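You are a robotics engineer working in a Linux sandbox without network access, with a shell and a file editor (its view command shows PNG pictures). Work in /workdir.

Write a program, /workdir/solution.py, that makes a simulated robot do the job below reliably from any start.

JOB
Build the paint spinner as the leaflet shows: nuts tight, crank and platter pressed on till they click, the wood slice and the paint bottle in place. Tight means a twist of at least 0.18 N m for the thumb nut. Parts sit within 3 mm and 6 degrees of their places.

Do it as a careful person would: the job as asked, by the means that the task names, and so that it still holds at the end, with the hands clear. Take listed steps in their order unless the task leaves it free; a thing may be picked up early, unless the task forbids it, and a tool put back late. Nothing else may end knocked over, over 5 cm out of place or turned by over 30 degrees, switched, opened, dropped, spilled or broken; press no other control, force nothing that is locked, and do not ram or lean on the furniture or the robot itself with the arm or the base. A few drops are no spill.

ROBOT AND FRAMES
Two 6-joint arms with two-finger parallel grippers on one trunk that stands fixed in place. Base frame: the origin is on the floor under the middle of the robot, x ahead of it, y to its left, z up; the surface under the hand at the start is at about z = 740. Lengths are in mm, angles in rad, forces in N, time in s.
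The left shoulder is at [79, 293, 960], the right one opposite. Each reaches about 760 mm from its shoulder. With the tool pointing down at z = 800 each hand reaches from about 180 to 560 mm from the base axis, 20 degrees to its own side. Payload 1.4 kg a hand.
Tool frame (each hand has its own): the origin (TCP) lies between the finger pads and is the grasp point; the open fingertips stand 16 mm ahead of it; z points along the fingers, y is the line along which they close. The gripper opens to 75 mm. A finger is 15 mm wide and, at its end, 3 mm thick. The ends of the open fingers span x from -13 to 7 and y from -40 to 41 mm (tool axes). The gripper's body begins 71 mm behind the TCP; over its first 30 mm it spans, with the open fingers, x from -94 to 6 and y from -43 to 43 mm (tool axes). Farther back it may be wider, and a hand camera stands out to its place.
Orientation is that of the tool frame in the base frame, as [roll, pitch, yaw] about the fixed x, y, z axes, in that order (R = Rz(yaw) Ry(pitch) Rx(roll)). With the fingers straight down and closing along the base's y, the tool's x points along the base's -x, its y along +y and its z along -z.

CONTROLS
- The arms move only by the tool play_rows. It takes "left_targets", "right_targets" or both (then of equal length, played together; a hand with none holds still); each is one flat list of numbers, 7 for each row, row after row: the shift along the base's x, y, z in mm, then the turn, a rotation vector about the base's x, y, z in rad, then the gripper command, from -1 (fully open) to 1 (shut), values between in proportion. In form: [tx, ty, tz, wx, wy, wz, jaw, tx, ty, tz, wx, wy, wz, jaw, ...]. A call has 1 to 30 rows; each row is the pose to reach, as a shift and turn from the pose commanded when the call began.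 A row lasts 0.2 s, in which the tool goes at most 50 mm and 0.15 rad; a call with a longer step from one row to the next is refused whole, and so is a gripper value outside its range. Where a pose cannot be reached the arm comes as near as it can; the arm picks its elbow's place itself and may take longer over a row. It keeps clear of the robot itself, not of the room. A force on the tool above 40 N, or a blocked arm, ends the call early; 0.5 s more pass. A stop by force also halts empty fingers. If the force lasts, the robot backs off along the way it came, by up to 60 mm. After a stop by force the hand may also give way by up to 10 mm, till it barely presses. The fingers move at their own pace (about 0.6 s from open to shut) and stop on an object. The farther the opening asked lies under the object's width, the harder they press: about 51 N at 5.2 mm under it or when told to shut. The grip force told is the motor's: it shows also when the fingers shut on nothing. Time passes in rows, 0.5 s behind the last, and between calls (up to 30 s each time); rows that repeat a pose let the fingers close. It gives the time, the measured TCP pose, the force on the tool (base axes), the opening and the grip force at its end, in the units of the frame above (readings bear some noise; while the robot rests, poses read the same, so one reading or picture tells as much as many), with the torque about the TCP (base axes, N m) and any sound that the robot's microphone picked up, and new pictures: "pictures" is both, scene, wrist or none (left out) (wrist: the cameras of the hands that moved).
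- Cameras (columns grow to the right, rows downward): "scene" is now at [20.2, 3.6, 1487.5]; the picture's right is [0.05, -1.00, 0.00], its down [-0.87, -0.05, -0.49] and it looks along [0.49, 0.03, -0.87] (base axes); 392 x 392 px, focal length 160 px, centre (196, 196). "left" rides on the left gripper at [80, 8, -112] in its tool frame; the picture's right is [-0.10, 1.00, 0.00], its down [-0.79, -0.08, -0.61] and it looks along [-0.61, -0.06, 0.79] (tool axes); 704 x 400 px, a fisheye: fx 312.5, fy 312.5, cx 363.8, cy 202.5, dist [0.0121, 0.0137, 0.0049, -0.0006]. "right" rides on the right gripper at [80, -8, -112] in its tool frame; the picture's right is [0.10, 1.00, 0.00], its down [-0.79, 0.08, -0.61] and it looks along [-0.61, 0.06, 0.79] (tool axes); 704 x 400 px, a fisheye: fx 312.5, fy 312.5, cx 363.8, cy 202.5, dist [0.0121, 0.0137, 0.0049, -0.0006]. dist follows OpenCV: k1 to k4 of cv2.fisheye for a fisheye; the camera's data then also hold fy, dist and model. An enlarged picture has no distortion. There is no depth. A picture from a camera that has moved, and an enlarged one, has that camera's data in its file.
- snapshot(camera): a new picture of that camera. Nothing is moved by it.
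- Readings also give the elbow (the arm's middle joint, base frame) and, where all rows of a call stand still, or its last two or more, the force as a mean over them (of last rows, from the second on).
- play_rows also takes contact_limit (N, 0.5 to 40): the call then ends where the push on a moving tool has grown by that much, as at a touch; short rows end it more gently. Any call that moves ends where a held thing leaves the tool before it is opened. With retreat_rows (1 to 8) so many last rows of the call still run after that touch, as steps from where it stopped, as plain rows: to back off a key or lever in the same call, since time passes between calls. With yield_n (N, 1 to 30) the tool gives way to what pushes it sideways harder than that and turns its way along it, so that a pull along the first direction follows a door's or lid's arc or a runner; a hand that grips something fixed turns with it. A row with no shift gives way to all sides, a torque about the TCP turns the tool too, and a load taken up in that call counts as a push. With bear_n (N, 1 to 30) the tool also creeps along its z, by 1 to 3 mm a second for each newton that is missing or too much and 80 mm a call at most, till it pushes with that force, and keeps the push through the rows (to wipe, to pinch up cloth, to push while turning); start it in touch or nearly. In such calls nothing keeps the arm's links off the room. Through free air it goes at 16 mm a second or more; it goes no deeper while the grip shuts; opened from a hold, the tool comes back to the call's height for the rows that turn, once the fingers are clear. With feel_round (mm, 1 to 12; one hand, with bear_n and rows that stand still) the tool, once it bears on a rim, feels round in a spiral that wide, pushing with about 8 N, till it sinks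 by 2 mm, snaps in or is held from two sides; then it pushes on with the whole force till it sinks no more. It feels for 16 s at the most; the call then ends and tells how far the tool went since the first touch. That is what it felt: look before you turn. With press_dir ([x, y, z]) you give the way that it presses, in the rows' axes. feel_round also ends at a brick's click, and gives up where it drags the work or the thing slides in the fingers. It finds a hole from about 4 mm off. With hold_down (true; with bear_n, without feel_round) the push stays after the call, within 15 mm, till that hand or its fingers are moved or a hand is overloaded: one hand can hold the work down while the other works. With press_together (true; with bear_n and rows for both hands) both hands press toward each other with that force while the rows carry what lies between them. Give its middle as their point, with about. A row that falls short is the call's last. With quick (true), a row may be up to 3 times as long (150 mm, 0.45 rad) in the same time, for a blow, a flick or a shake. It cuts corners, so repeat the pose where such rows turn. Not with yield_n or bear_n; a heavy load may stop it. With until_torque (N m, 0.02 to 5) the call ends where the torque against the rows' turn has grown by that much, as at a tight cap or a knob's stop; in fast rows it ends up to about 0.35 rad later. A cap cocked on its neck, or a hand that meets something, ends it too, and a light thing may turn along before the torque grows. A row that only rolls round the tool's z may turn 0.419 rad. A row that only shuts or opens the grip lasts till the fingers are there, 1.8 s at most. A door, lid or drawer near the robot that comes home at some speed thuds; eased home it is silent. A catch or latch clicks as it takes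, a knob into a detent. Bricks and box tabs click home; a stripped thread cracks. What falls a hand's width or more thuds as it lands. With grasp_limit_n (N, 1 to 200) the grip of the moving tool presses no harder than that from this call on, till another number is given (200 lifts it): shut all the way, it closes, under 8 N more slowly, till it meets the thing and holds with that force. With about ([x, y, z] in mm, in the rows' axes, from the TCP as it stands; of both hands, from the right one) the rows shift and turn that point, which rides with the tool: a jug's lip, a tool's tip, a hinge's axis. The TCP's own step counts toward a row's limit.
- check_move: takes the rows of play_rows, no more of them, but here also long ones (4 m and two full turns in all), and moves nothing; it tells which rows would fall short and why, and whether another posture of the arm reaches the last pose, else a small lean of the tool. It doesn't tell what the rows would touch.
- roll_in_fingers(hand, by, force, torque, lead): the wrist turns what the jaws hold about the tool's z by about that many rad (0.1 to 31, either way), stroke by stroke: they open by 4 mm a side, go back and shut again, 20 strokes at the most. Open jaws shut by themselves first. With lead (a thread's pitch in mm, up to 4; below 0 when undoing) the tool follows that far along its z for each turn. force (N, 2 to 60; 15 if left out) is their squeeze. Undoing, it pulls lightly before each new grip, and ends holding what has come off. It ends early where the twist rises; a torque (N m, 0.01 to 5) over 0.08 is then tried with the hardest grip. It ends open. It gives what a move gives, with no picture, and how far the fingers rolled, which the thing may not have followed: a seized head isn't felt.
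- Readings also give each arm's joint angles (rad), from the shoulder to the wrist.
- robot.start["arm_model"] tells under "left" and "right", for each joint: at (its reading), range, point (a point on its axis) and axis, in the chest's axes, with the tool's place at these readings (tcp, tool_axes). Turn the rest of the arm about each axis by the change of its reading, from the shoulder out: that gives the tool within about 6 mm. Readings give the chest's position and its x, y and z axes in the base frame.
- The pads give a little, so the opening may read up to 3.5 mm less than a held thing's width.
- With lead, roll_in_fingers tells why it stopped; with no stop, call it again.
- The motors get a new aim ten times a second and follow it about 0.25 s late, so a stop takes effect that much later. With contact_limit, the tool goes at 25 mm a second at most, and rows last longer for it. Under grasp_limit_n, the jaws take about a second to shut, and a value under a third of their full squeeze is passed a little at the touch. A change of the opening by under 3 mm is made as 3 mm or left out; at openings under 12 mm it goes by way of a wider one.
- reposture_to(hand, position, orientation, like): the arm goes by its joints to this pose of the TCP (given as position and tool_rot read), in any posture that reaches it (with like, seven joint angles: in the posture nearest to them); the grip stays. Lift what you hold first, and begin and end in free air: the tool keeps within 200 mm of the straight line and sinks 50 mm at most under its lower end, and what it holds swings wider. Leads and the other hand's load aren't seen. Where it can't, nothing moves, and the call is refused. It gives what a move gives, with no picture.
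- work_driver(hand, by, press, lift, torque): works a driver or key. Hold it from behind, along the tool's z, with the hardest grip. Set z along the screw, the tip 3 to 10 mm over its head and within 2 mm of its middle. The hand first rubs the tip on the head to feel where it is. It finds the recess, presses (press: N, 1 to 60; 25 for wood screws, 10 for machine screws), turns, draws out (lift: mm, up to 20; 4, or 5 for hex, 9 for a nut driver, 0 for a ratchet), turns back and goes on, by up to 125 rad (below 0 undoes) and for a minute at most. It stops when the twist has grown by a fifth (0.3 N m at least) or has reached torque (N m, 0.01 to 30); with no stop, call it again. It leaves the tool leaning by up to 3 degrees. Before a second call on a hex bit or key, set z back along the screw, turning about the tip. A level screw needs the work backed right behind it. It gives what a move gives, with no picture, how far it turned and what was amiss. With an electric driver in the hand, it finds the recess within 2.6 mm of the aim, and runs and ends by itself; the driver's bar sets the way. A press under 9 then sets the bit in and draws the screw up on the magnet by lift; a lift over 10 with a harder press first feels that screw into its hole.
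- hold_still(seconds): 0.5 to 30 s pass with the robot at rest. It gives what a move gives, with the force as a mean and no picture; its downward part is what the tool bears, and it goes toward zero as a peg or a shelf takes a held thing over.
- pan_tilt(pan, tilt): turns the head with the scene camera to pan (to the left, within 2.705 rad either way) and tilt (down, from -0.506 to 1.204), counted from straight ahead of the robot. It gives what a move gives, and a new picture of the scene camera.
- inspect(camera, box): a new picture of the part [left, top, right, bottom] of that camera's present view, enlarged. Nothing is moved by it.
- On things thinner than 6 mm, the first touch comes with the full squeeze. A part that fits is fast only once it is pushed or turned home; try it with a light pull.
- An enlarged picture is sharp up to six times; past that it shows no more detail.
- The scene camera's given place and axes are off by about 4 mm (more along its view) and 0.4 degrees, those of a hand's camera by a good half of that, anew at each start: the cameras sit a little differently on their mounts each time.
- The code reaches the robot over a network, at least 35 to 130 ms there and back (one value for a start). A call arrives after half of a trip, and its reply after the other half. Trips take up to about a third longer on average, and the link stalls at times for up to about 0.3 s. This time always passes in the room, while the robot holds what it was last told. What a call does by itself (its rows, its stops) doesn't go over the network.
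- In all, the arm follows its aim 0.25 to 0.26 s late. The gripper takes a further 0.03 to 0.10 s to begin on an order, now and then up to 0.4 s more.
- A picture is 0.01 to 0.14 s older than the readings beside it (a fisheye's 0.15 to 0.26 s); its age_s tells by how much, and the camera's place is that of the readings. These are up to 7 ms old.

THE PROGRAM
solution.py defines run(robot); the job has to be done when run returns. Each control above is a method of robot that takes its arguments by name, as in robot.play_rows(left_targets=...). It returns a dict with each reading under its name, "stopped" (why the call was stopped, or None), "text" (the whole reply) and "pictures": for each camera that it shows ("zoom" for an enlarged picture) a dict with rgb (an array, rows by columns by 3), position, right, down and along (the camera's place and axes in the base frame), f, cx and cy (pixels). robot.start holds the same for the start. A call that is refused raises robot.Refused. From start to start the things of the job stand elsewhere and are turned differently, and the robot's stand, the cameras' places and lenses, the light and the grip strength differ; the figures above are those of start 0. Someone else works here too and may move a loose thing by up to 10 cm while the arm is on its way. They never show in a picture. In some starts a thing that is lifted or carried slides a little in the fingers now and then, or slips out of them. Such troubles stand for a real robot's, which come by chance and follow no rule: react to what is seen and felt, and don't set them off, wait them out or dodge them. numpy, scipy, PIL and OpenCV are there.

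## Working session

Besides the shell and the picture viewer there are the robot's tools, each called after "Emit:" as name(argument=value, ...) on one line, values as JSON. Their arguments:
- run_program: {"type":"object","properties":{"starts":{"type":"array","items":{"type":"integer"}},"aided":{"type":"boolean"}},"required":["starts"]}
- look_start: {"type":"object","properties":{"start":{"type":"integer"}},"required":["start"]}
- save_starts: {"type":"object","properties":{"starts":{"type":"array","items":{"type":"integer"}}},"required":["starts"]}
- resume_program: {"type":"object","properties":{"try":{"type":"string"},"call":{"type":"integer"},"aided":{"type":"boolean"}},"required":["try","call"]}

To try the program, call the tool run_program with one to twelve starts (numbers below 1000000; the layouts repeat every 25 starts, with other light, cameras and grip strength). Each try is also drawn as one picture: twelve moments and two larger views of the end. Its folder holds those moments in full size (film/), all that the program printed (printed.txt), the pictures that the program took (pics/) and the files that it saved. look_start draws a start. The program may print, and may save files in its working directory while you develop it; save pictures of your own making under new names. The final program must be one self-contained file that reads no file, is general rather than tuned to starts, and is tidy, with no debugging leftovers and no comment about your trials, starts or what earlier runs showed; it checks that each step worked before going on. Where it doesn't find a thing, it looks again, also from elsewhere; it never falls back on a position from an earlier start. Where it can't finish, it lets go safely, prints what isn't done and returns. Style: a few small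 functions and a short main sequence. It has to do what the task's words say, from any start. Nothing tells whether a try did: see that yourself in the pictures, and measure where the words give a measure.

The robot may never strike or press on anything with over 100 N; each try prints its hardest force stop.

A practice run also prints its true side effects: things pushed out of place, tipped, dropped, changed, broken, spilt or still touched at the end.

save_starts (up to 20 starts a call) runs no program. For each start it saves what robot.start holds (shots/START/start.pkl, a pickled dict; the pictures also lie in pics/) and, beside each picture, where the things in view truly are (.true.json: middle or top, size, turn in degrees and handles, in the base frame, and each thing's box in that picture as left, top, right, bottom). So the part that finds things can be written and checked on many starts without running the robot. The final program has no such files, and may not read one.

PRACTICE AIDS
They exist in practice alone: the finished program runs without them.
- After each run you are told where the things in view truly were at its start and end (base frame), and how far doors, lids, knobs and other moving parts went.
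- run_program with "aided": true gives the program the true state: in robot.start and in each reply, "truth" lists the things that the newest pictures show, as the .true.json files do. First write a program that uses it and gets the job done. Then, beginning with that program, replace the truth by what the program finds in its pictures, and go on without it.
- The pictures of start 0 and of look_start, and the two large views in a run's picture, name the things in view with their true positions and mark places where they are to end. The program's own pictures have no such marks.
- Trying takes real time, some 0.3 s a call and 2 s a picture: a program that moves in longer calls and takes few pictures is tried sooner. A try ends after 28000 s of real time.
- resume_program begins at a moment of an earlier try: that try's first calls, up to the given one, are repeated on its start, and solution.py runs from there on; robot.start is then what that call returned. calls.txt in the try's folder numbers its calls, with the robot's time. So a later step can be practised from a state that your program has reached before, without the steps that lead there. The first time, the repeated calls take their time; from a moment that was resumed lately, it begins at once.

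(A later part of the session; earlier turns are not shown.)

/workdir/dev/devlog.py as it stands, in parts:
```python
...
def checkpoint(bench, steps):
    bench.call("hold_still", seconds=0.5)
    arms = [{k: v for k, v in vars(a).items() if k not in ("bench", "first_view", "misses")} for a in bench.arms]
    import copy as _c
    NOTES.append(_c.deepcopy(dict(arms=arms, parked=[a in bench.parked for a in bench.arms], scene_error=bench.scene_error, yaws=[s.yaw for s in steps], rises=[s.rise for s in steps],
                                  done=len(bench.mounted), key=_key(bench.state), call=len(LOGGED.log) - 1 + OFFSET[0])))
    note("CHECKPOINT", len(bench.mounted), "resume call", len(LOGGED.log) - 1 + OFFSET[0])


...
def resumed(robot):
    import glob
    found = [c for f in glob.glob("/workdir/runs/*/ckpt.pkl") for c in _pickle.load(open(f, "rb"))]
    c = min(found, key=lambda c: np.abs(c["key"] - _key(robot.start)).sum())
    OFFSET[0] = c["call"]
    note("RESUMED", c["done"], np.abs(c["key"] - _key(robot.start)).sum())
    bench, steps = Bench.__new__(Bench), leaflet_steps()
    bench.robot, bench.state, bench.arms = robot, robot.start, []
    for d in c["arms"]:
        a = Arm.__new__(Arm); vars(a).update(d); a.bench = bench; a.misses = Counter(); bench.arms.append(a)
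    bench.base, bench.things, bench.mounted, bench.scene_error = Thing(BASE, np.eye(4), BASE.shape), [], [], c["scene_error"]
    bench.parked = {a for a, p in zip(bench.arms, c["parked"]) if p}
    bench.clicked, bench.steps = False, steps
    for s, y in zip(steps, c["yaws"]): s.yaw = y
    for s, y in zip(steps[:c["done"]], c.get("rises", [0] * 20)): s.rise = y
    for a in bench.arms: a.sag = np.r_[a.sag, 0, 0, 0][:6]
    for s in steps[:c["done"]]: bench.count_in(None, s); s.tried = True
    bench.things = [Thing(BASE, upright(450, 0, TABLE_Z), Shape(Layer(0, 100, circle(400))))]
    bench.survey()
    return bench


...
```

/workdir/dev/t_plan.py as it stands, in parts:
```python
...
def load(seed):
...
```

Emit:
run_program(starts=[126,127,129,130,133,136,139,142,147,149])

```text
start 126: the program crashed; ended at 1624 s after 928 calls; force stops 0; side effects: none; picture: runs/020_start126/film.png
truly, at the start (base frame, mm): spinner base middle [470.0, 40.0, 770.0], turned -90.0 degrees; thick washer middle [581.0, 229.0, 744.0], turned 62.0 degrees; large gear middle [536.0, 327.0, 759.0], turned -133.0 degrees; thick washer middle [277.0, 42.0, 744.0], turned 75.0 degrees; medium gear middle [422.0, 333.0, 750.0], turned -171.0 degrees; thick washer middle [279.0, 236.0, 744.0], turned -171.0 degrees; small gear middle [267.0, 107.0, 759.0], turned -79.0 degrees; spacer sleeve middle [343.0, 278.0, 751.0], turned 26.0 degrees; spacer sleeve middle [626.0, 78.0, 751.0], turned 5.0 degrees; gear cover middle [363.0, 70.0, 746.0], turned 90.0 degrees; splash guard middle [535.0, -233.0, 757.0], turned -59.0 degrees; bare wood slice middle [326.0, -120.0, 748.0], turned 169.0 degrees; paint dropper bottle middle [412.0, -372.0, 779.0],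 turned 141.0 degrees; thumb nut middle [284.0, -251.0, 746.0], turned -150.0 degrees; thumb nut middle [497.0, -452.0, 746.0], turned 84.0 degrees; crank middle [278.0, -437.0, 759.0], turned 95.0 degrees
truly, at the end (base frame, mm): spinner base middle [435.0, 45.0, 770.0], turned -92.0 degrees; large gear middle [442.0, 105.0, 785.0], turned 129.0 degrees; medium gear middle [439.0, 38.0, 776.0], turned 92.0 degrees; small gear middle [438.0, -4.0, 785.0], turned -132.0 degrees; gear cover middle [439.0, 45.0, 786.0], turned -92.0 degrees; splash guard middle [439.0, -5.0, 808.0], turned -32.0 degrees; bare wood slice middle [326.0, -120.0, 748.0], turned 169.0 degrees; paint dropper bottle middle [412.0, -372.0, 779.0], turned 141.0 degrees; thumb nut middle [445.0, 167.0, 794.0], turned -135.0 degrees; thumb nut middle [435.0, -77.0, 794.0], turned 103.0 degrees; crank middle [442.0, 94.0, 814.0], turned -92.0 degrees; platter middle [635.0, -13.0, 750.0], turned -32.0 degrees
Setback: the splash guard does not sit well
Setback: the base is not to be seen
Setback: the base is not to be seen
Setback: the base is not to be seen
Setback: the base is not to be seen
Setback: the base is not to be seen
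Setback: the base is not to be seen
Not finished: the base is not to be seen. Not fitted: splash guard, platter, wood slice, paint bottle.
Traceback (most recent call last):
  File "solution.py", line 1825, in run
    _pickle.dump((LOGGED.log, NOTES), open("log.pkl", "wb"))
    ~~~~~~~~~~~~^^^^^^^^^^^^^^^^^^^^^^^^^^^^^^^^^^^^^^^^^^^^
_pickle.PicklingError: Can't pickle <class '<run_path>.Pinch'>: import of module '<run_path>' failed

start 127: the program crashed; ended at 1872 s after 1121 calls; force stops 0; side effects: none; picture: runs/020_start127/film.png
truly, at the start (base frame, mm): spinner base middle [496.0, 71.0, 770.0], turned -95.0 degrees; thick washer middle [297.0, 183.0, 744.0], turned 76.0 degrees; large gear middle [514.0, 357.0, 759.0], turned -27.0 degrees; thick washer middle [336.0, 525.0, 744.0], turned -70.0 degrees; medium gear middle [395.0, 319.0, 750.0], turned 24.0 degrees; thick washer middle [342.0, 409.0, 744.0], turned -120.0 degrees; small gear middle [543.0, 501.0, 759.0], turned 90.0 degrees; spacer sleeve middle [604.0, 171.0, 751.0], turned 49.0 degrees; spacer sleeve middle [632.0, 374.0, 751.0], turned -107.0 degrees; gear cover middle [365.0, 111.0, 746.0], turned -96.0 degrees; splash guard middle [603.0, -203.0, 757.0], turned 99.0 degrees; bare wood slice middle [373.0, -246.0, 748.0], turned 162.0 degrees; paint dropper bottle middle [483.0, -193.0, 779.0], turned -174.0 degrees; thumb nut middle [334.0, -69.0, 746.0], turned -32.0 degrees; thumb nut middle [472.0, -145.0, 746.0], turned -64.0 degrees; crank middle [614.0, -357.0, 759.0], turned 84.0 degrees
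truly, at the end (base frame, mm): spinner base middle [413.0, 135.0, 770.0], turned -96.0 degrees; large gear middle [424.0, 194.0, 785.0], turned -56.0 degrees; medium gear middle [418.0, 128.0, 776.0], turned -31.0 degrees; gear cover middle [417.0, 134.0, 786.0], turned -96.0 degrees; splash guard middle [412.0, 86.0, 805.0], turned 159.0 degrees; bare wood slice middle [414.0, 85.0, 818.0], turned -153.0 degrees; paint dropper bottle middle [359.0, 29.0, 785.0], turned -157.0 degrees; thumb nut middle [430.0, 256.0, 794.0], turned 10.0 degrees; thumb nut middle [406.0, 13.0, 794.0], turned 161.0 degrees; crank middle [422.0, 183.0, 814.0], turned -99.0 degrees; platter middle [413.0, 86.0, 805.0], turned 21.0 degrees
The paint spinner is built.
Traceback (most recent call last):
  File "solution.py", line 1825, in run
    _pickle.dump((LOGGED.log, NOTES), open("log.pkl", "wb"))
    ~~~~~~~~~~~~^^^^^^^^^^^^^^^^^^^^^^^^^^^^^^^^^^^^^^^^^^^^
_pickle.PicklingError: Can't pickle <class '<run_path>.Pinch'>: import of module '<run_path>' failed

start 129: the program crashed; ended at 1760 s after 1060 calls; force stops 0; side effects: none; picture: runs/020_start129/film.png
truly, at the start (base frame, mm): spinner base middle [505.0, -15.0, 770.0], turned -94.0 degrees; thick washer middle [438.0, 371.0, 744.0], turned 143.0 degrees; large gear middle [604.0, 290.0, 759.0], turned 82.0 degrees; thick washer middle [547.0, 440.0, 744.0], turned 110.0 degrees; medium gear middle [669.0, -8.0, 750.0], turned 152.0 degrees; thick washer middle [305.0, 80.0, 744.0], turned 132.0 degrees; small gear middle [318.0, 339.0, 759.0], turned -68.0 degrees; spacer sleeve middle [460.0, 287.0, 751.0], turned 118.0 degrees; spacer sleeve middle [516.0, 340.0, 751.0], turned -45.0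 degrees; gear cover middle [377.0, 13.0, 746.0], turned -88.0 degrees; splash guard middle [633.0, -368.0, 757.0], turned -86.0 degrees; bare wood slice middle [648.0, -152.0, 748.0], turned 130.0 degrees; paint dropper bottle middle [456.0, -296.0, 779.0], turned -104.0 degrees; thumb nut middle [484.0, -437.0, 746.0], turned 101.0 degrees; thumb nut middle [417.0, -421.0, 746.0], turned -124.0 degrees; crank middle [344.0, -215.0, 759.0], turned 67.0 degrees
truly, at the end (base frame, mm): spinner base middle [436.0, 0.0, 770.0], turned -97.0 degrees; large gear middle [448.0, 58.0, 785.0], turned 68.0 degrees; medium gear middle [440.0, -7.0, 776.0], turned -176.0 degrees; small gear middle [435.0, -50.0, 785.0], turned -135.0 degrees; spacer sleeve middle [425.0, -122.0, 769.0], turned -96.0 degrees; gear cover middle [441.0, -2.0, 786.0], turned -97.0 degrees; splash guard middle [435.0, -49.0, 805.0], turned -129.0 degrees; bare wood slice middle [435.0, -50.0, 818.0], turned 145.0 degrees; paint dropper bottle middle [380.0, -105.0, 785.0], turned -78.0 degrees; thumb nut middle [456.0, 120.0, 794.0], turned 154.0 degrees; thumb nut middle [425.0, -122.0, 794.0], turned -115.0 degrees; crank middle [447.0, 47.0, 814.0], turned -97.0 degrees; platter middle [435.0, -50.0, 805.0], turned -54.0 degrees
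Setback: the cover is not where it was
The paint spinner is built.
Traceback (most recent call last):
  File "solution.py", line 1825, in run
    _pickle.dump((LOGGED.log, NOTES), open("log.pkl", "wb"))
    ~~~~~~~~~~~~^^^^^^^^^^^^^^^^^^^^^^^^^^^^^^^^^^^^^^^^^^^^
_pickle.PicklingError: Can't pickle <class '<run_path>.Pinch'>: import of module '<run_path>' failed

start 130: the program crashed; ended at 2028 s after 1121 calls; force stops 0; side effects: none; picture: runs/020_start130/film.png
truly, at the start (base frame, mm): spinner base middle [507.0, 73.0, 770.0], turned -93.0 degrees; thick washer middle [501.0, 282.0, 744.0], turned -131.0 degrees; large gear middle [380.0, 405.0, 759.0], turned -92.0 degrees; thick washer middle [455.0, 446.0, 744.0], turned 167.0 degrees; medium gear middle [313.0, 281.0, 750.0], turned -119.0 degrees; thick washer middle [299.0, 416.0, 744.0], turned 94.0 degrees; small gear middle [398.0, 295.0, 759.0], turned 37.0 degrees; spacer sleeve middle [606.0, 339.0, 751.0], turned 179.0 degrees; spacer sleeve middle [211.0, 307.0, 751.0], turned -121.0 degrees; gear cover middle [383.0, 84.0, 746.0], turned -92.0 degrees; splash guard middle [468.0, -167.0, 757.0], turned -88.0 degrees; bare wood slice middle [332.0, -147.0, 748.0], turned -127.0 degrees; paint dropper bottle middle [508.0, -346.0, 779.0], turned -83.0 degrees; thumb nut middle [226.0, -117.0, 746.0], turned 172.0 degrees; thumb nut middle [250.0, -229.0, 746.0], turned -98.0 degrees; crank middle [233.0, -172.0, 759.0], turned -4.0 degrees
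truly, at the end (base frame, mm): spinner base middle [421.0, 59.0, 770.0], turned -94.0 degrees; large gear middle [430.0, 118.0, 785.0], turned -124.0 degrees; thick washer middle [426.0, 53.0, 762.0], turned 147.0 degrees; medium gear middle [425.0, 52.0, 776.0], turned 165.0 degrees; thick washer middle [423.0, 11.0, 762.0], turned -28.0 degrees; small gear middle [423.0, 10.0, 785.0], turned 11.0 degrees; spacer sleeve middle [418.0, -62.0, 769.0], turned 133.0 degrees; spacer sleeve middle [434.0, 180.0, 769.0], turned -32.0 degrees; gear cover middle [425.0, 59.0, 786.0], turned -94.0 degrees; splash guard middle [468.0, -167.0, 757.0], turned -88.0 degrees; bare wood slice middle [332.0, -147.0, 748.0], turned -127.0 degrees; paint dropper bottle middle [508.0, -346.0, 779.0], turned -83.0 degrees; thumb nut middle [434.0, 180.0, 794.0], turned 131.0 degrees; thumb nut middle [418.0, -63.0, 794.0], turned -108.0 degrees; crank middle [233.0, -172.0, 759.0], turned -4.0 degrees; platter middle [292.0, -47.0, 750.0], turned -60.0 degrees
Setback: the small gear does not go onto its seat
Setback: the thumb nut is not where it was
Setback: the crank is not where it was
Setback: the crank is not where it was
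Setback: the crank is not where it was
Setback: the crank is not where it was
Setback: the fingers missed the crank
Setback: the fingers missed the crank
Setback: the fingers missed the crank
Not finished: the fingers missed the crank. Not fitted: crank, splash guard, platter, wood slice, paint bottle.
Traceback (most recent call last):
  File "solution.py", line 1825, in run
    _pickle.dump((LOGGED.log, NOTES), open("log.pkl", "wb"))
    ~~~~~~~~~~~~^^^^^^^^^^^^^^^^^^^^^^^^^^^^^^^^^^^^^^^^^^^^
_pickle.PicklingError: Can't pickle <class '<run_path>.Pinch'>: import of module '<run_path>' failed

start 133: the program crashed; ended at 348 s after 241 calls; force stops 0; side effects: none; picture: runs/020_start133/film.png
truly, at the start (base frame, mm): spinner base middle [548.0, 105.0, 770.0], turned -96.0 degrees; thick washer middle [438.0, 303.0, 744.0], turned -58.0 degrees; large gear middle [463.0, 483.0, 759.0], turned 179.0 degrees; thick washer middle [360.0, 126.0, 744.0], turned 177.0 degrees; medium gear middle [601.0, 315.0, 750.0], turned -123.0 degrees; thick washer middle [740.0, 469.0, 744.0], turned 122.0 degrees; small gear middle [728.0, 125.0, 759.0], turned 55.0 degrees; spacer sleeve middle [481.0, 294.0, 751.0], turned -103.0 degrees; gear cover middle [425.0, 90.0, 746.0], turned -90.0 degrees; splash guard middle [615.0, -197.0, 757.0], turned -81.0 degrees; bare wood slice middle [404.0, -209.0, 748.0], turned 145.0 degrees; paint dropper bottle middle [514.0, -408.0, 779.0], turned -98.0 degrees; thumb nut middle [482.0, -202.0, 746.0], turned 120.0 degrees; thumb nut middle [480.0, -331.0, 746.0], turned 138.0 degrees; crank middle [437.0, -105.0, 759.0], turned 170.0 degrees; platter middle [698.0, -61.0, 750.0], turned 90.0 degrees
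truly, at the end (base frame, mm): spinner base middle [448.0, 89.0, 770.0], turned -105.0 degrees; large gear middle [463.0, 483.0, 759.0], turned 179.0 degrees; medium gear middle [601.0, 315.0, 750.0], turned -123.0 degrees; thick washer middle [773.0, 455.0, 744.0], turned 172.0 degrees; small gear middle [728.0, 125.0, 759.0], turned 55.0 degrees; spacer sleeve middle [675.0, 254.0, 751.0], turned -133.0 degrees; gear cover middle [498.0, 387.0, 746.0], turned 15.0 degrees; splash guard middle [615.0, -197.0, 757.0], turned -81.0 degrees; bare wood slice middle [404.0, -209.0, 748.0], turned 145.0 degrees; paint dropper bottle middle [514.0, -408.0, 779.0], turned -98.0 degrees; thumb nut middle [482.0, -202.0, 746.0], turned 120.0 degrees; thumb nut middle [480.0, -331.0, 746.0], turned 138.0 degrees; crank middle [437.0, -105.0, 759.0], turned 170.0 degrees; platter middle [698.0, -61.0, 750.0], turned 90.0 degrees
Setback: the fingers missed the washer
Setback: no arm can take the washer there
Setback: no arm can take the washer there
Setback: no arm can take the washer there
Setback: no arm can take the washer there
Setback: no arm can take the washer there
Setback: no arm can take the washer there
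Not finished: no arm can take the washer there. Not fitted: washer, large gear, medium gear, small gear, sleeve, sleeve, cover, thumb nut, thumb nut, crank, splash guard, platter, wood slice, paint bottle.
Traceback (most recent call last):
  File "solution.py", line 1825, in run
    _pickle.dump((LOGGED.log, NOTES), open("log.pkl", "wb"))
    ~~~~~~~~~~~~^^^^^^^^^^^^^^^^^^^^^^^^^^^^^^^^^^^^^^^^^^^^
_pickle.PicklingError: Can't pickle <class '<run_path>.Pinch'>: import of module '<run_path>' failed

start 136: the program crashed; ended at 1646 s after 967 calls; force stops 0; side effects: none; picture: runs/020_start136/film.png
truly, at the start (base frame, mm): spinner base middle [466.0, 29.0, 770.0], turned -83.0 degrees; thick washer middle [593.0, 219.0, 744.0], turned 79.0 degrees; large gear middle [497.0, 384.0, 759.0], turned 117.0 degrees; thick washer middle [274.0, 162.0, 744.0], turned -2.0 degrees; medium gear middle [358.0, 494.0, 750.0], turned -164.0 degrees; thick washer middle [578.0, 275.0, 744.0], turned 101.0 degrees; small gear middle [728.0, 372.0, 759.0], turned -63.0 degrees; spacer sleeve middle [625.0, 84.0, 751.0], turned 36.0 degrees; spacer sleeve middle [583.0, 101.0, 751.0], turned 133.0 degrees; gear cover middle [320.0, -59.0, 746.0], turned -89.0 degrees; splash guard middle [380.0, -469.0, 757.0], turned -92.0 degrees; bare wood slice middle [418.0, -187.0, 748.0], turned -18.0 degrees; paint dropper bottle middle [592.0, 11.0, 779.0], turned 23.0 degrees; thumb nut middle [575.0, -394.0, 746.0], turned 17.0 degrees; thumb nut middle [538.0, -177.0, 746.0], turned -178.0 degrees; crank middle [605.0, -200.0, 759.0], turned -104.0 degrees
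truly, at the end (base frame, mm): spinner base middle [432.0, 14.0, 770.0], turned -85.0 degrees; large gear middle [433.0, 74.0, 785.0], turned 62.0 degrees; medium gear middle [438.0, 8.0, 776.0], turned 76.0 degrees; small gear middle [441.0, -34.0, 785.0], turned -134.0 degrees; spacer sleeve middle [447.0, -107.0, 769.0], turned -6.0 degrees; gear cover middle [438.0, 14.0, 786.0], turned -85.0 degrees; splash guard middle [442.0, -35.0, 805.0], turned -3.0 degrees; bare wood slice middle [442.0, -34.0, 818.0], turned -44.0 degrees; paint dropper bottle middle [400.0, -102.0, 785.0], turned -5.0 degrees; thumb nut middle [427.0, 136.0, 794.0], turned 21.0 degrees; thumb nut middle [447.0, -107.0, 794.0], turned 75.0 degrees; crank middle [433.0, 63.0, 814.0], turned -87.0 degrees; platter middle [441.0, -34.0, 805.0], turned -56.0 degrees
The paint spinner is built.
Traceback (most recent call last):
  File "solution.py", line 1825, in run
    _pickle.dump((LOGGED.log, NOTES), open("log.pkl", "wb"))
    ~~~~~~~~~~~~^^^^^^^^^^^^^^^^^^^^^^^^^^^^^^^^^^^^^^^^^^^^
_pickle.PicklingError: Can't pickle <class '<run_path>.Pinch'>: import of module '<run_path>' failed

start 139: the program crashed; ended at 2263 s after 1301 calls; force stops 0; side effects: none; picture: runs/020_start139/film.png
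truly, at the start (base frame, mm): spinner base middle [489.0, 96.0, 770.0], turned 87.0 degrees; thick washer middle [702.0, 146.0, 744.0], turned -29.0 degrees; large gear middle [430.0, 564.0, 759.0], turned 76.0 degrees; thick washer middle [526.0, 432.0, 744.0], turned 124.0 degrees; medium gear middle [686.0, 533.0, 750.0], turned -72.0 degrees; thick washer middle [313.0, 124.0, 744.0], turned -151.0 degrees; small gear middle [588.0, 335.0, 759.0], turned -152.0 degrees; spacer sleeve middle [576.0, 431.0, 751.0], turned 167.0 degrees; spacer sleeve middle [508.0, 297.0, 751.0], turned 156.0 degrees; gear cover middle [367.0, 82.0, 746.0], turned -91.0 degrees; splash guard middle [624.0, -167.0, 757.0], turned -159.0 degrees; bare wood slice middle [501.0, -220.0, 748.0], turned -22.0 degrees; paint dropper bottle middle [338.0, -230.0, 779.0], turned 119.0 degrees; thumb nut middle [434.0, -259.0, 746.0], turned 24.0 degrees; thumb nut middle [284.0, -237.0, 746.0], turned -117.0 degrees; crank middle [656.0, 47.0, 759.0], turned 1.0 degrees
truly, at the end (base frame, mm): spinner base middle [434.0, 82.0, 770.0], turned 86.0 degrees; large gear middle [425.0, 22.0, 785.0], turned -21.0 degrees; gear cover middle [430.0, 83.0, 786.0], turned 86.0 degrees; splash guard middle [433.0, 130.0, 805.0], turned -131.0 degrees; bare wood slice middle [433.0, 130.0, 818.0], turned 34.0 degrees; paint dropper bottle middle [332.0, -3.0, 754.0], turned 144.0 degrees; thumb nut middle [420.0, -40.0, 794.0], turned 12.0 degrees; thumb nut middle [438.0, 204.0, 794.0], turned -78.0 degrees; crank middle [425.0, 33.0, 814.0], turned 86.0 degrees; platter middle [433.0, 131.0, 805.0], turned -71.0 degrees
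Setback: stopped in row 5 (left hand): the held thing left the tool; the commanded pose is now the measured one
Setback: stopped in row 15 (left hand): the held thing left the tool; the commanded pose is now the measured one
Setback: the paint bottle is not in the hand as it was
Setback: stopped in row 6 (left hand): the held thing left the tool; the commanded pose is now the measured one
Setback: no paint bottle is to be seen
Setback: no paint bottle is to be seen
Setback: no paint bottle is to be seen
Setback: no paint bottle is to be seen
Setback: no paint bottle is to be seen
Not finished: no paint bottle is to be seen. Not fitted: paint bottle.
Traceback (most recent call last):
  File "solution.py", line 1825, in run
    _pickle.dump((LOGGED.log, NOTES), open("log.pkl", "wb"))
    ~~~~~~~~~~~~^^^^^^^^^^^^^^^^^^^^^^^^^^^^^^^^^^^^^^^^^^^^
_pickle.PicklingError: Can't pickle <class '<run_path>.Pinch'>: import of module '<run_path>' failed

start 142: the program crashed; ended at 700 s after 494 calls; force stops 1, the hardest at 40 N; side effects: none; picture: runs/020_start142/film.png
truly, at the start (base frame, mm): spinner base middle [594.0, -89.0, 770.0], turned -90.0 degrees; thick washer middle [712.0, 321.0, 744.0], turned 139.0 degrees; large gear middle [711.0, 210.0, 759.0], turned -83.0 degrees; thick washer middle [396.0, 266.0, 744.0], turned -75.0 degrees; medium gear middle [513.0, 406.0, 750.0], turned 177.0 degrees; thick washer middle [548.0, 96.0, 744.0], turned -89.0 degrees; small gear middle [462.0, 148.0, 759.0], turned 170.0 degrees; spacer sleeve middle [612.0, 285.0, 751.0], turned 174.0 degrees; gear cover middle [473.0, -38.0, 746.0], turned -86.0 degrees; splash guard middle [432.0, -458.0, 757.0], turned 168.0 degrees; bare wood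 slice middle [728.0, -87.0, 748.0], turned 156.0 degrees; paint dropper bottle middle [479.0, -242.0, 779.0], turned 0.0 degrees; thumb nut middle [536.0, -347.0, 746.0], turned -18.0 degrees; thumb nut middle [565.0, -399.0, 746.0], turned -141.0 degrees; crank middle [444.0, -308.0, 759.0], turned -65.0 degrees; platter middle [641.0, -294.0, 750.0], turned 146.0 degrees
truly, at the end (base frame, mm): spinner base middle [458.0, -36.0, 770.0], turned -92.0 degrees; large gear middle [465.0, 24.0, 785.0], turned -47.0 degrees; medium gear middle [462.0, -43.0, 776.0], turned -119.0 degrees; small gear middle [461.0, -85.0, 785.0], turned 126.0 degrees; spacer sleeve middle [768.0, 93.0, 751.0], turned -124.0 degrees; gear cover middle [516.0, -530.0, 746.0], turned -146.0 degrees; splash guard middle [432.0, -458.0, 757.0], turned 168.0 degrees; bare wood slice middle [728.0, -87.0, 748.0], turned 156.0 degrees; paint dropper bottle middle [479.0, -242.0, 779.0], turned 0.0 degrees; thumb nut middle [536.0, -347.0, 746.0], turned -18.0 degrees; thumb nut middle [565.0, -399.0, 746.0], turned -141.0 degrees; crank middle [444.0, -308.0, 759.0], turned -65.0 degrees; platter middle [641.0, -294.0, 750.0], turned 146.0 degrees
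Setback: stopped in row 10 (left hand): the force on the tool passed its limit at 40 N (the readings are from after the stop); the commanded pose is now the measured one
Setback: the fingers missed the sleeve
Setback: no arm can take the sleeve there
Setback: no arm can take the sleeve there
Setback: no arm can take the sleeve there
Setback: no arm can take the sleeve there
Setback: no arm can take the sleeve there
Setback: no arm can take the sleeve there
Not finished: no arm can take the sleeve there. Not fitted: sleeve, cover, thumb nut, thumb nut, crank, splash guard, platter, wood slice, paint bottle.
Traceback (most recent call last):
  File "solution.py", line 1825, in run
    _pickle.dump((LOGGED.log, NOTES), open("log.pkl", "wb"))
    ~~~~~~~~~~~~^^^^^^^^^^^^^^^^^^^^^^^^^^^^^^^^^^^^^^^^^^^^
_pickle.PicklingError: Can't pickle <class '<run_path>.Pinch'>: import of module '<run_path>' failed

start 147: the program crashed; ended at 1827 s after 1101 calls; force stops 0; side effects: none; picture: runs/020_start147/film.png
truly, at the start (base frame, mm): spinner base middle [559.0, -213.0, 770.0], turned -12.0 degrees; thick washer middle [341.0, 7.0, 744.0], turned -39.0 degrees; large gear middle [475.0, -31.0, 759.0], turned 59.0 degrees; thick washer middle [631.0, 256.0, 744.0], turned -160.0 degrees; medium gear middle [558.0, 128.0, 750.0], turned -68.0 degrees; thick washer middle [377.0, 269.0, 744.0], turned -133.0 degrees; small gear middle [659.0, 31.0, 759.0], turned -78.0 degrees; spacer sleeve middle [446.0, 81.0, 751.0], turned 108.0 degrees; spacer sleeve middle [594.0, 11.0, 751.0], turned 103.0 degrees; gear cover middle [375.0, -160.0, 746.0], turned -90.0 degrees; splash guard middle [654.0, -537.0, 757.0], turned 144.0 degrees; bare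 wood slice middle [427.0, -608.0, 748.0], turned -136.0 degrees; paint dropper bottle middle [536.0, -402.0, 779.0], turned -123.0 degrees; thumb nut middle [315.0, -391.0, 746.0], turned 103.0 degrees; thumb nut middle [483.0, -480.0, 746.0], turned -41.0 degrees; crank middle [314.0, -243.0, 759.0], turned 71.0 degrees
truly, at the end (base frame, mm): spinner base middle [446.0, -212.0, 770.0], turned -52.0 degrees; large gear middle [413.0, -162.0, 785.0], turned 114.0 degrees; medium gear middle [454.0, -214.0, 776.0], turned -179.0 degrees; small gear middle [480.0, -247.0, 785.0], turned -127.0 degrees; spacer sleeve middle [374.0, -113.0, 769.0], turned -67.0 degrees; spacer sleeve middle [525.0, -305.0, 769.0], turned 72.0 degrees; gear cover middle [450.0, -209.0, 786.0], turned -52.0 degrees; splash guard middle [479.0, -248.0, 805.0], turned -179.0 degrees; bare wood slice middle [480.0, -246.0, 818.0], turned -43.0 degrees; paint dropper bottle middle [482.0, -326.0, 785.0], turned -151.0 degrees; thumb nut middle [525.0, -305.0, 794.0], turned -39.0 degrees; crank middle [420.0, -170.0, 814.0], turned -52.0 degrees; platter middle [480.0, -247.0, 805.0], turned 76.0 degrees
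Setback: the washer is not where it was
The paint spinner is built.
Traceback (most recent call last):
  File "solution.py", line 1825, in run
    _pickle.dump((LOGGED.log, NOTES), open("log.pkl", "wb"))
    ~~~~~~~~~~~~^^^^^^^^^^^^^^^^^^^^^^^^^^^^^^^^^^^^^^^^^^^^
_pickle.PicklingError: Can't pickle <class '<run_path>.Pinch'>: import of module '<run_path>' failed

start 149: the program crashed; ended at 1684 s after 1094 calls; force stops 0; side effects: none; picture: runs/020_start149/film.png
truly, at the start (base frame, mm): spinner base middle [489.0, -13.0, 770.0], turned -92.0 degrees; thick washer middle [383.0, 239.0, 744.0], turned -44.0 degrees; large gear middle [491.0, 207.0, 759.0], turned -47.0 degrees; thick washer middle [256.0, -46.0, 744.0], turned 152.0 degrees; medium gear middle [461.0, 367.0, 750.0], turned 51.0 degrees; thick washer middle [382.0, 288.0, 744.0], turned 87.0 degrees; small gear middle [627.0, 64.0, 759.0], turned -11.0 degrees; spacer sleeve middle [678.0, 392.0, 751.0], turned 175.0 degrees; gear cover middle [337.0, -16.0, 746.0], turned -98.0 degrees; splash guard middle [320.0, -227.0, 757.0], turned 0.0 degrees; bare wood slice middle [665.0, -459.0, 748.0], turned 18.0 degrees; paint dropper bottle middle [427.0, -395.0, 779.0], turned -5.0 degrees; thumb nut middle [528.0, -349.0, 746.0], turned -5.0 degrees; thumb nut middle [263.0, -376.0, 746.0], turned -151.0 degrees; crank middle [613.0, -152.0, 759.0], turned 35.0 degrees; platter middle [345.0, -346.0, 750.0], turned 39.0 degrees
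truly, at the end (base frame, mm): spinner base middle [463.0, 30.0, 770.0], turned -98.0 degrees; large gear middle [476.0, 88.0, 785.0], turned -121.0 degrees; medium gear middle [467.0, 23.0, 776.0], turned -32.0 degrees; small gear middle [462.0, -19.0, 785.0], turned -48.0 degrees; gear cover middle [468.0, 29.0, 786.0], turned -98.0 degrees; splash guard middle [320.0, -227.0, 757.0], turned 0.0 degrees; bare wood slice middle [665.0, -459.0, 748.0], turned 18.0 degrees; paint dropper bottle middle [427.0, -395.0, 779.0], turned -5.0 degrees; thumb nut middle [484.0, 150.0, 794.0], turned -123.0 degrees; crank middle [613.0, -152.0, 759.0], turned 35.0 degrees; platter middle [345.0, -346.0, 750.0], turned 39.0 degrees
Setback: the thumb nut is not where it was
Setback: the thumb nut is not where it was
Setback: the thumb nut is not where it was
Setback: the thumb nut is not where it was
Setback: the thumb nut does not sit well
Setback: no thumb nut is to be seen
Setback: no thumb nut is to be seen
Setback: no thumb nut is to be seen
Setback: no thumb nut is to be seen
Setback: no thumb nut is to be seen
Not finished: no thumb nut is to be seen. Not fitted: thumb nut, crank, splash guard, platter, wood slice, paint bottle.
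Traceback (most recent call last):
  File "solution.py", line 1825, in run
    _pickle.dump((LOGGED.log, NOTES), open("log.pkl", "wb"))
    ~~~~~~~~~~~~^^^^^^^^^^^^^^^^^^^^^^^^^^^^^^^^^^^^^^^^^^^^
_pickle.PicklingError: Can't pickle <class '<run_path>.Pinch'>: import of module '<run_path>' failed
```

```bash
cd /workdir; ls -la runs/020_start126 | head -20; ls runs/020_start126/pics | head -8; head -c 1500 runs/020_start126/calls.txt; cat dev/replay.py dev/shots.py; cat runs/020_start126/pics/$(ls runs/020_start126/pics | grep json | sed -n 30p)
```

```text
total 2788
drwxr-xr-x  4 agent agent    4096 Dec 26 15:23 .
drwxr-xr-x 46 agent agent    4096 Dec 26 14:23 ..
-rw-r--r--  1 agent agent   20135 Jan  1  1970 calls.txt
drwxr-xr-x  2 agent agent    4096 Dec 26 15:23 film
-rw-r--r--  1 agent agent 1075235 Jan  1  1970 film.png
-rw-r--r--  1 agent agent 1575194 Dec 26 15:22 log.pkl
-rw-r--r--  1 agent agent   42111 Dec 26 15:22 notes.txt
drwxr-xr-x  2 agent agent   20480 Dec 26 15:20 pics
-rw-r--r--  1 agent agent     878 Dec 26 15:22 printed.txt
-rw-r--r--  1 agent agent   87424 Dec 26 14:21 solution.py
000_left.json
000_left.png
000_right.json
000_right.png
000_scene.json
000_scene.png
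004_scene.json
004_scene.png
1 3.2 s play_rows
2 6.7 s play_rows
3 7.8 s pan_tilt
4 7.9 s inspect
5 7.9 s inspect
6 8.0 s inspect
7 8.1 s inspect
8 8.1 s inspect
9 8.2 s inspect
10 8.2 s inspect
11 8.3 s inspect
12 8.3 s inspect
13 8.4 s inspect
14 34.8 s play_rows
15 38.0 s play_rows
16 39.0 s hold_still
17 39.1 s snapshot
18 40.0 s inspect
19 42.0 s play_rows
20 43.1 s play_rows
21 44.2 s hold_still
22 44.2 s snapshot
23 45.0 s inspect
24 46.6 s play_rows
25 47.6 s play_rows
26 48.5 s play_rows
27 49.5 s play_rows
28 51.0 s play_rows
29 52.1 s hold_still
30 52.1 s snapshot
31 53.2 s inspect
32 58.1 s play_rows
33 59.2 s hold_still
34 59.2 s snapshot
35 60.1 s inspect
36 61.6 s play_rows
37 62.6 s play_rows
38 64.7 s play_rows
39 66.1 s play_rows
40 67.5 s play_rows
41 68.5 s hold_still
42 68.6 s snapshot
43 69.3 s inspect
44 74.3 s play_rows
45 75.4 s hold_still
46 75.4 s snapshot
47 76.3 s inspect
48 78.3 s play_rows
49 80.3 s play_rows
50 81.3 s hold_still
51 81.4 s snapshot
52 82.6 s inspect
53 84.4 s play_rows
54 85.8 s play_rows
55 86.8 s hold_still
56 86.9 s snapshot
57 88.0 s inspect
58 90.0 s play_rows
59 91.2 s play_rows
60 92.5 s play_rows
61 93.5 s play_rows
62 94.7 s play_rows
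63 95.7 s hold_still
64 95.8 s snapshot
65 96.9 s inspect
66 97.8 s play_rows
67 100.0 s play_rows
68 101.4 s play_rows
69 103.3 s play_rows
70 104.4 s hold_still
71 104.5 s snapshot
72 105.4 s inspect
73 108.9 s play_rows
74 111.6 s play_rows
75 112.7 s pan_tilt
76 112.7 s inspect
77 112.8 s inspect
78 112.9 s inspecimport pickle, glob, numpy as np, cv2
class Refused(Exception): pass
class Fake:
    Refused=Refused
    def __init__(s,run):
        s.run=run; s.log,s.notes=pickle.load(open(run+'/log.pkl','rb')); s.i=0; s.files={}
        F={c:sorted(glob.glob(f'{run}/pics/*_{c}.png'),key=lambda f:int(f.split('/')[-1].split('_')[0])) for c in('scene','left','right','zoom')}
        for i,e in enumerate(s.log):
            for c in e[2].get('pictures',{}): s.files[i,c]=F[c].pop(0) if F[c] else None
        s.start=s.reply(0)
    def file(s,i): return [f for (j,c),f in s.files.items() if j==i][0]
    def pic(s,i): return list(s.reply(i)['pictures'].values())[0]
    def reply(s,i):
        r=dict(s.log[i][2]); r['pictures']={c:dict(p,rgb=cv2.imread(s.files[i,c])[...,::-1].copy()) for c,p in r.get('pictures',{}).items()}
        return r
    def __getattr__(s,name):
        def call(**k):
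            s.i+=1
            if s.i>=len(s.log): raise SystemExit('end of log')
            if s.log[s.i][0]!=name: raise SystemExit(f'diverged at {s.i}: {name} vs {s.log[s.i][0]}')
            if 'refused' in s.log[s.i][2]: raise Refused(s.log[s.i][2]['refused'])
            return s.reply(s.i)
        return call
exec(open('dev/lib.py').read())
# shots.py run first_call last_call [w|z] : overlays of fits
run=sys.argv[1]; F=Fake(run); S=pickle.load(open(run+'/shots.pkl','rb')); ims={}
calls=[(int(a.split('-')[0]),int(a.split('-')[-1])) for a in sys.argv[2].split(',')]; mode=sys.argv[3] if len(sys.argv)>3 else 'z'
for out,frame,share in S:
    for k,(call,fr,px) in enumerate(out):
        if any(a<=call<=b for a,b in calls) and 'wz'[k] in mode:
            if call not in ims: ims[call]=[F.pic(call)['rgb'].copy(),[]]
            im,l=ims[call]; col=[(255,0,255),(0,255,255),(255,255,0),(0,255,0)][len(l)%4]; l.append('%.2f'%share)
            if 'n' not in mode:
                for u in px[::(1 if k else 2)]: cv2.circle(im,tuple(np.int32(u*8)),(10 if k else 5),col,-1,cv2.LINE_AA,3)
n=len(ims); cols=min(n,int(sys.argv[4]) if len(sys.argv)>4 else 4)
mont([v[0] for v in ims.values()],'/tmp/o.png',cols,min(704,1400//cols),[f'{c} {" ".join(v[1])}' for c,v in ims.items()])
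{"position": [404.0, 94.2, 877.6], "right": [0.6142, 0.7891, 0.011], "down": [0.5621, -0.4471, 0.6958], "along": [0.5541, -0.4212, -0.7182], "f": 367.8, "cx": 242.1, "cy": 359.2, "age_s": 0.217}
```

```bash
cd /workdir; grep -v "settle\|  fix" runs/020_start126/notes.txt | tail -42 | cut -c1-200
```

```text
 801   press [  0.4   0.3 -37. ] [-3.5  0.8 -2.7] [ 0.8 -0.4 -0.2] [-0.5  1.7 13.7] [0.06, -0.05, 0.01]
 802   press [ -0.1   1.8 -46. ] [-3.3  1.1 -3.2] [ 1.  -0.3 -0.2] [ 0.2  0.9 16.8] [0.01, -0.06, 0.02]
 803   press [  0.1   2.6 -55. ] [-3.5  1.  -3.5] [ 1.4 -0.4 -0.3] [ 0.2  1.  21.1] [0.0, -0.04, 0.02]
 804   TEXT heard: snap
 804   press [  0.3   3.5 -64. ] [-3.5  1.2 -4.8] [ 1.6 -0.3 -0.2] [-0.5  1.1 22.8] [-0.03, -0.07, 0.01]
 808   see base [-0.   0.  -0.1] 0.05 ev0.61 0.71
 808  SEATED crank [ 0.2 -0.1  0.3] 1.34 -0.08 0.65
 809 CHECKPOINT 12 resume call 809
 809 CARRY splash guard right 10.00 True [ 537.2 -234. ] [439.8  -5.4] 2.43
 814   see splash guard [ 0.3  0.1 -0.7] 0.73 ev0.80 0.79
 819   see splash guard [ 0.1 -0.1 -0. ] -0.18 ev0.73 0.76
 821  width 2.70 59.90 [0.1, -0.8, 1.5]
 824   see splash guard [0.5 0.7 0.8] 0.21 ev0.72 0.69
 824  picked [-1.6 -0.5  0.1] [-0.9 -0.6  0.1]
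 828   grasp [0.  0.  0.1] [-0.   0.1  0.3] 0.66 2.70
 828   see base [-0.   0.9  0.3] -0.00 ev0.66 0.63
 828  hover [ 1.5 -2.8 17.7] [ 0.6 -0.7  0. ]
 834   grasp [-0.   0.   0.1] [0.  0.  0.1] 0.66 2.50
 834   see base [-0.1 -0.   0.1] -0.02 ev0.62 0.63
 834  hover [ 0.3 -1.9  6.4] [ 0.2 -0.   0.1]
 840   grasp [ 0.1 -0.1 -0.1] [ 0.   0.1 -0.1] 0.66 2.50
 840   see base [ 0.  0. -0.] 0.02 ev0.61 0.63
 840  hover [-0.5  1.2  6.9] [0.1 0.2 0.3]
 841   sink [-0.2 -0.7  1.5] [-1.1, 0.2, 1.9]
 842   peck [ 1.3  1.2 12. ] [-1.0, -0.4, -1.2]
 843   sink [ 0.2 -0.3  1.4] [-1.2, 0.5, 2.3]
 848   see base [ 0.  -0.  -0.1] 0.01 ev0.62 0.62
 848  SEATED splash guard [0.7 0.4 3.2] 1.84 1.02 0.62
 848 SETBACK the splash guard does not sit well
 848 RETRY 2
 862 SETBACK the base is not to be seen
 862 RETRY 3
 873 SETBACK the base is not to be seen
 873 RETRY 4
 884 SETBACK the base is not to be seen
 884 RETRY 5
 895 SETBACK the base is not to be seen
 895 RETRY 6
 906 SETBACK the base is not to be seen
 906 RETRY 7
 917 SETBACK the base is not to be seen
 928 FINAL SURVEY the base is not to be seen
```

```bash
cd /workdir; python3 - <<'E'
import pickle,glob
for r in sorted(glob.glob('runs/020_*')):
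    u=pickle._Unpickler(open(r+'/log.pkl','rb'))
    try: u.load()
    except Exception as e: pass
    st=u.metastack+[u.stack]
    log=list(st[0][0])
    if len(st)>1: log+=[e for e in st[1] if isinstance(e,tuple) and len(e)==4 and isinstance(e[0],str)]
    n=len(open(r+'/calls.txt').read().strip().split('\n'))
    print(r,len(log),n)
    pickle.dump((log,[]),open(r+'/log.pkl','wb'))
E
sed -i 's/if k not in ("bench", "first_view", "misses")}/if k not in ("bench", "first_view", "misses", "pinch", "held")}/; s/a.misses = Counter(); bench.arms/a.misses = Counter(); a.pinch = a.held = None; bench.arms/' dev/devlog.py; grep -n '"pinch"\|a.pinch' dev/devlog.py; cat dev/mont.py
```

```text
runs/020_start126 886 928
runs/020_start127 1102 1121
runs/020_start129 1040 1060
runs/020_start130 1090 1121
runs/020_start133 176 241
runs/020_start136 967 967
runs/020_start139 1291 1301
runs/020_start142 415 494
runs/020_start147 1083 1101
runs/020_start149 1054 1094
24:    arms = [{k: v for k, v in vars(a).items() if k not in ("bench", "first_view", "misses", "pinch", "held")} for a in bench.arms]
52:        a = Arm.__new__(Arm); vars(a).update(d); a.bench = bench; a.misses = Counter(); a.pinch = a.held = None; bench.arms.append(a)
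import sys
from PIL import Image, ImageDraw
def mont(ims,out,cols=4,w=400,labels=None):
    ims=[Image.open(i) if isinstance(i,str) else Image.fromarray(i) for i in ims]
    ims=[i.convert('RGB').resize((w,int(i.height*w/i.width)),Image.LANCZOS) for i in ims]
    h=max(i.height for i in ims)
    o=Image.new('RGB',(w*cols,h*((len(ims)+cols-1)//cols)))
    for k,i in enumerate(ims):
        if labels: ImageDraw.Draw(i).text((3,3),str(labels[k]),fill=(255,0,255))
        o.paste(i,((k%cols)*w,(k//cols)*h))
    o.save(out)
if __name__=='__main__':
    f=sys.argv[4:]
    mont(f,sys.argv[1],int(sys.argv[2]),int(sys.argv[3]),[x.split('/')[-1] for x in f])
```

```bash
cd /workdir; grep -n "CARRY thumb\|CARRY crank" runs/020_start130/notes.txt | head -30; awk '/CARRY thumb nut/{f=1} f' runs/020_start130/notes.txt | grep -v "stroke\|turn" | grep -B8 "SETBACK" | cut -c1-170 | head -90
```

```text
441: 540 CARRY thumb nut left 0.00 True [ 226.8 -113.9] [431.2 182.3] 1.41
454: 569 CARRY thumb nut left 12.00 True [ 223.7 -112. ] [431.4 182.7] 2.45
569: 733 CARRY thumb nut right 0.00 True [ 251.1 -226.3] [420.1 -58.5] 1.24
689: 902 CARRY crank left 0.00 True [ 222.9 -168.1] [429.5 122.8] 6.00
698: 929 CARRY crank left 0.00 True [ 222.8 -168. ] [429.7 122.6] 5.04
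707: 954 CARRY crank left 0.00 True [ 222.8 -168. ] [429.7 122.5] 6.43
716: 979 CARRY crank left 0.00 True [ 222.8 -168.1] [429.7 122.5] 7.30
726:1005 CARRY crank right 0.00 False [ 222.9 -168. ] [280.  60.] 8.09
743:1043 CARRY crank right 12.00 False [ 222.9 -168.1] [280.  60.] 8.23
760:1082 CARRY crank right 0.00 False [ 223.1 -168.1] [280.  60.] 9.49
 544   see thumb nut [0.  0.1 0.2] -0.65 ev0.64 0.87
 545   settle [-0.  -1.3  1.1] [-0.3  0.2 -0.2] [ 1.7 -0.9  2.3] [-0.1 -0.3  0. ]
 548   fix 548 ((257), 264) [-8.8  5.9 -2.4] [-2.8  0.7  1.6]
 549   see thumb nut [ 0. -0. -0.] -0.02 ev0.63 0.88
 550   settle [-1.1 -0.5 -1.2] [-0.1  0.4 -0.4] [ 1.7 -0.9  2.3] [-0.1 -0.3  0. ]
 551  width 23.00 58.00 [-0.3, 1.5, 1.2]
 553   fix 553 ((80), 82) [-8.9  5.9 -2.1] [-2.8  0.6  1.6]
 554   see thumb nut [-3.   1.9 -0. ] 6.11 ev0.17 0.53
 554 SETBACK the thumb nut is not where it was
--
 900  SEATED thumb nut [0.  0.3 0.1] 0.58 -10.25 0.69
 902 CHECKPOINT 11 resume call 902
 902 CARRY crank left 0.00 True [ 222.9 -168.1] [429.5 122.8] 6.00
 908   fix 908 ((316), 322) [-8.9  4.9 -3.2] [-2.7  0.7  1.6]
 909   see crank [-0.  -0.   0.2] -0.38 ev0.55 0.71
 910   settle [-1.8  1.1  2.4] [-0.4 -0.3 -0. ] [0. 0. 0.] [0. 0. 0.]
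 913   fix 913 ((55), 55) [-8.9  3.8 -2.9] [-2.6  0.8  1.8]
 914   see crank [-0.7 -3.   0.1] 2.99 ev0.07 0.20
 914 SETBACK the crank is not where it was
 914 RETRY 2
 929 survey 7 [421.   62.8] -93.49
 929 CARRY crank left 0.00 True [ 222.8 -168. ] [429.7 122.6] 5.04
 933   fix 933 ((328), 331) [-8.4  4.6 -3.4] [-2.6  0.7  1.6]
 934   see crank [ 0.  -0.1  0.1] -0.21 ev0.54 0.70
 935   settle [-0.3  1.1  4.3] [-0.8 -0.7  0. ] [0. 0. 0.] [0. 0. 0.]
 938   fix 938 ((61), 62) [-8.6  3.9 -2. ] [-2.3  0.7  1.8]
 939   see crank [ 0.1 -4.2  0.2] 6.72 ev0.07 0.19
 939 SETBACK the crank is not where it was
 939 RETRY 3
 954 survey 7 [421.1  62.8] -93.49
 954 CARRY crank left 0.00 True [ 222.8 -168. ] [429.7 122.5] 6.43
 958   fix 958 ((320), 323) [-9.1  5.  -3.3] [-2.7  0.8  1.5]
 959   see crank [ 0.  -0.1  0. ] -0.15 ev0.53 0.71
 960   settle [0.6 1.  2.8] [-0.6 -0.4 -0.1] [0. 0. 0.] [0. 0. 0.]
 963   fix 963 ((58), 58) [-9.8  2.9 -2.6] [-2.5  0.8  1.7]
 964   see crank [-0.7 -1.   0.2] -0.51 ev0.00 0.12
 964 SETBACK the crank is not where it was
--
 979 survey 7 [421.   62.8] -93.49
 979 CARRY crank left 0.00 True [ 222.8 -168.1] [429.7 122.5] 7.30
 983   fix 983 ((326), 330) [-8.8  4.7 -3.7] [-2.6  0.8  1.6]
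 984   see crank [-0.   0.1  0.1] -0.31 ev0.56 0.71
 985   settle [-1.6  5.9 -3. ] [ 0.6 -0.  -0. ] [0. 0. 0.] [0. 0. 0.]
 986   settle [-0.9  1.9 -0.5] [-0.2 -0.2  0.1] [-0.3  1.8 -0.6] [ 0.1 -0.  -0. ]
 989   fix 989 ((58), 61) [-9.   4.2 -2.8] [-2.5  0.7  1.6]
 990   see crank [ 0.4  1.1 -0. ] -3.11 ev0.06 0.19
 990 SETBACK the crank is not where it was
--
1016   settle [ -1.  132.1 -57.3] [-0.3  0.5  0.7] [  2.6  20.  -20. ] [-0.7  1.5 19.9]
1020   fix 1020 ((313), 315) [-10.9   2.9   2.2] [-3.2 -0.2 -1.3]
1021   see crank [-0.   0.2 -0.1] 0.17 ev0.58 0.70
1022   settle [ -0.8 154.5 -84.3] [0.3 0.  1. ] [  2.4  20.  -20. ] [-0.8  1.6 20.1]
1024   settle [ -6.6 149.  -85. ] [-0.6  0.6  1.4] [  2.2  20.  -20. ] [-0.7  1.6 20.3]
1026   settle [ -4.4 149.5 -85.2] [-0.5  0.8  0.6] [ -0.3  20.  -20. ] [-0.8  1.7 20.8]
1028   settle [ -3.2 149.3 -84.7] [-0.1  0.7  0.4] [ -1.2  20.  -20. ] [-0.9  1.9 20.9]
1029  width 0.00 43.80 [-0.2, -0.7, 0.6]
1029 SETBACK the fingers missed the crank
--
1055   settle [ -3.7 132.1 -60.4] [ 0.7  0.4 -0.6] [ -9.8  20.  -20. ] [ 1.6  6.7 20.2]
1059   fix 1059 ((358), 361) [-10.8   2.1   2.1] [-3.5 -0.3 -1.3]
1060   see crank [-0.  -0.2 -0.2] 0.06 ev0.60 0.71
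1061   settle [  4.8 133.  -59.1] [ 0.7 -0.2 -0.3] [-10.6  20.  -20. ] [ 1.7  6.8 20.1]
1063   settle [ -2.6 131.3 -60.1] [ 0.5  0.3 -0.4] [ -9.6  20.  -20. ] [ 1.9  6.8 20. ]
1065   settle [ -3.3 132.6 -60.2] [ 0.3  0.4 -0.4] [-10.1  20.  -20. ] [ 2.   6.8 19.9]
1067   settle [ -2.9 131.8 -59.8] [ 0.4  0.5 -0.1] [-10.8  20.  -20. ] [ 2.   6.9 19.9]
1068  width 0.00 28.70 [-0.3, -0.2, 1.1]
1068 SETBACK the fingers missed the crank
--
1094   settle [ -5.  136.2 -48.6] [-0.7 -0.2 -0.9] [-17.3  20.  -20. ] [ 0.2  2.3 14.3]
1098   fix 1098 ((308), 315) [-10.8   2.2   1.9] [-3.1 -0.2 -1.3]
1099   see crank [ 0.1 -0.1 -0.2] 0.11 ev0.57 0.71
1100   settle [  0.9 136.3 -47.6] [-0.6 -0.5 -0.7] [-18.3  20.  -20. ] [ 0.1  2.2 14.1]
1102   settle [ -4.  135.5 -48.8] [-0.8  0.2 -0.6] [-18.1  20.  -20. ] [-0.   2.1 14. ]
1104   settle [ -4.4 135.8 -50. ] [-0.6  0.3 -0.5] [-19.  20. -20.] [-0.2  2.2 13.8]
1106   settle [ -2.8 136.3 -48.6] [-0.6  0.1 -0.3] [-19.8  20.  -20. ] [-0.3  2.2 13.7]
1107  width 0.00 42.70 [0.0, -0.4, 0.4]
1107 SETBACK the fingers missed the crank
```

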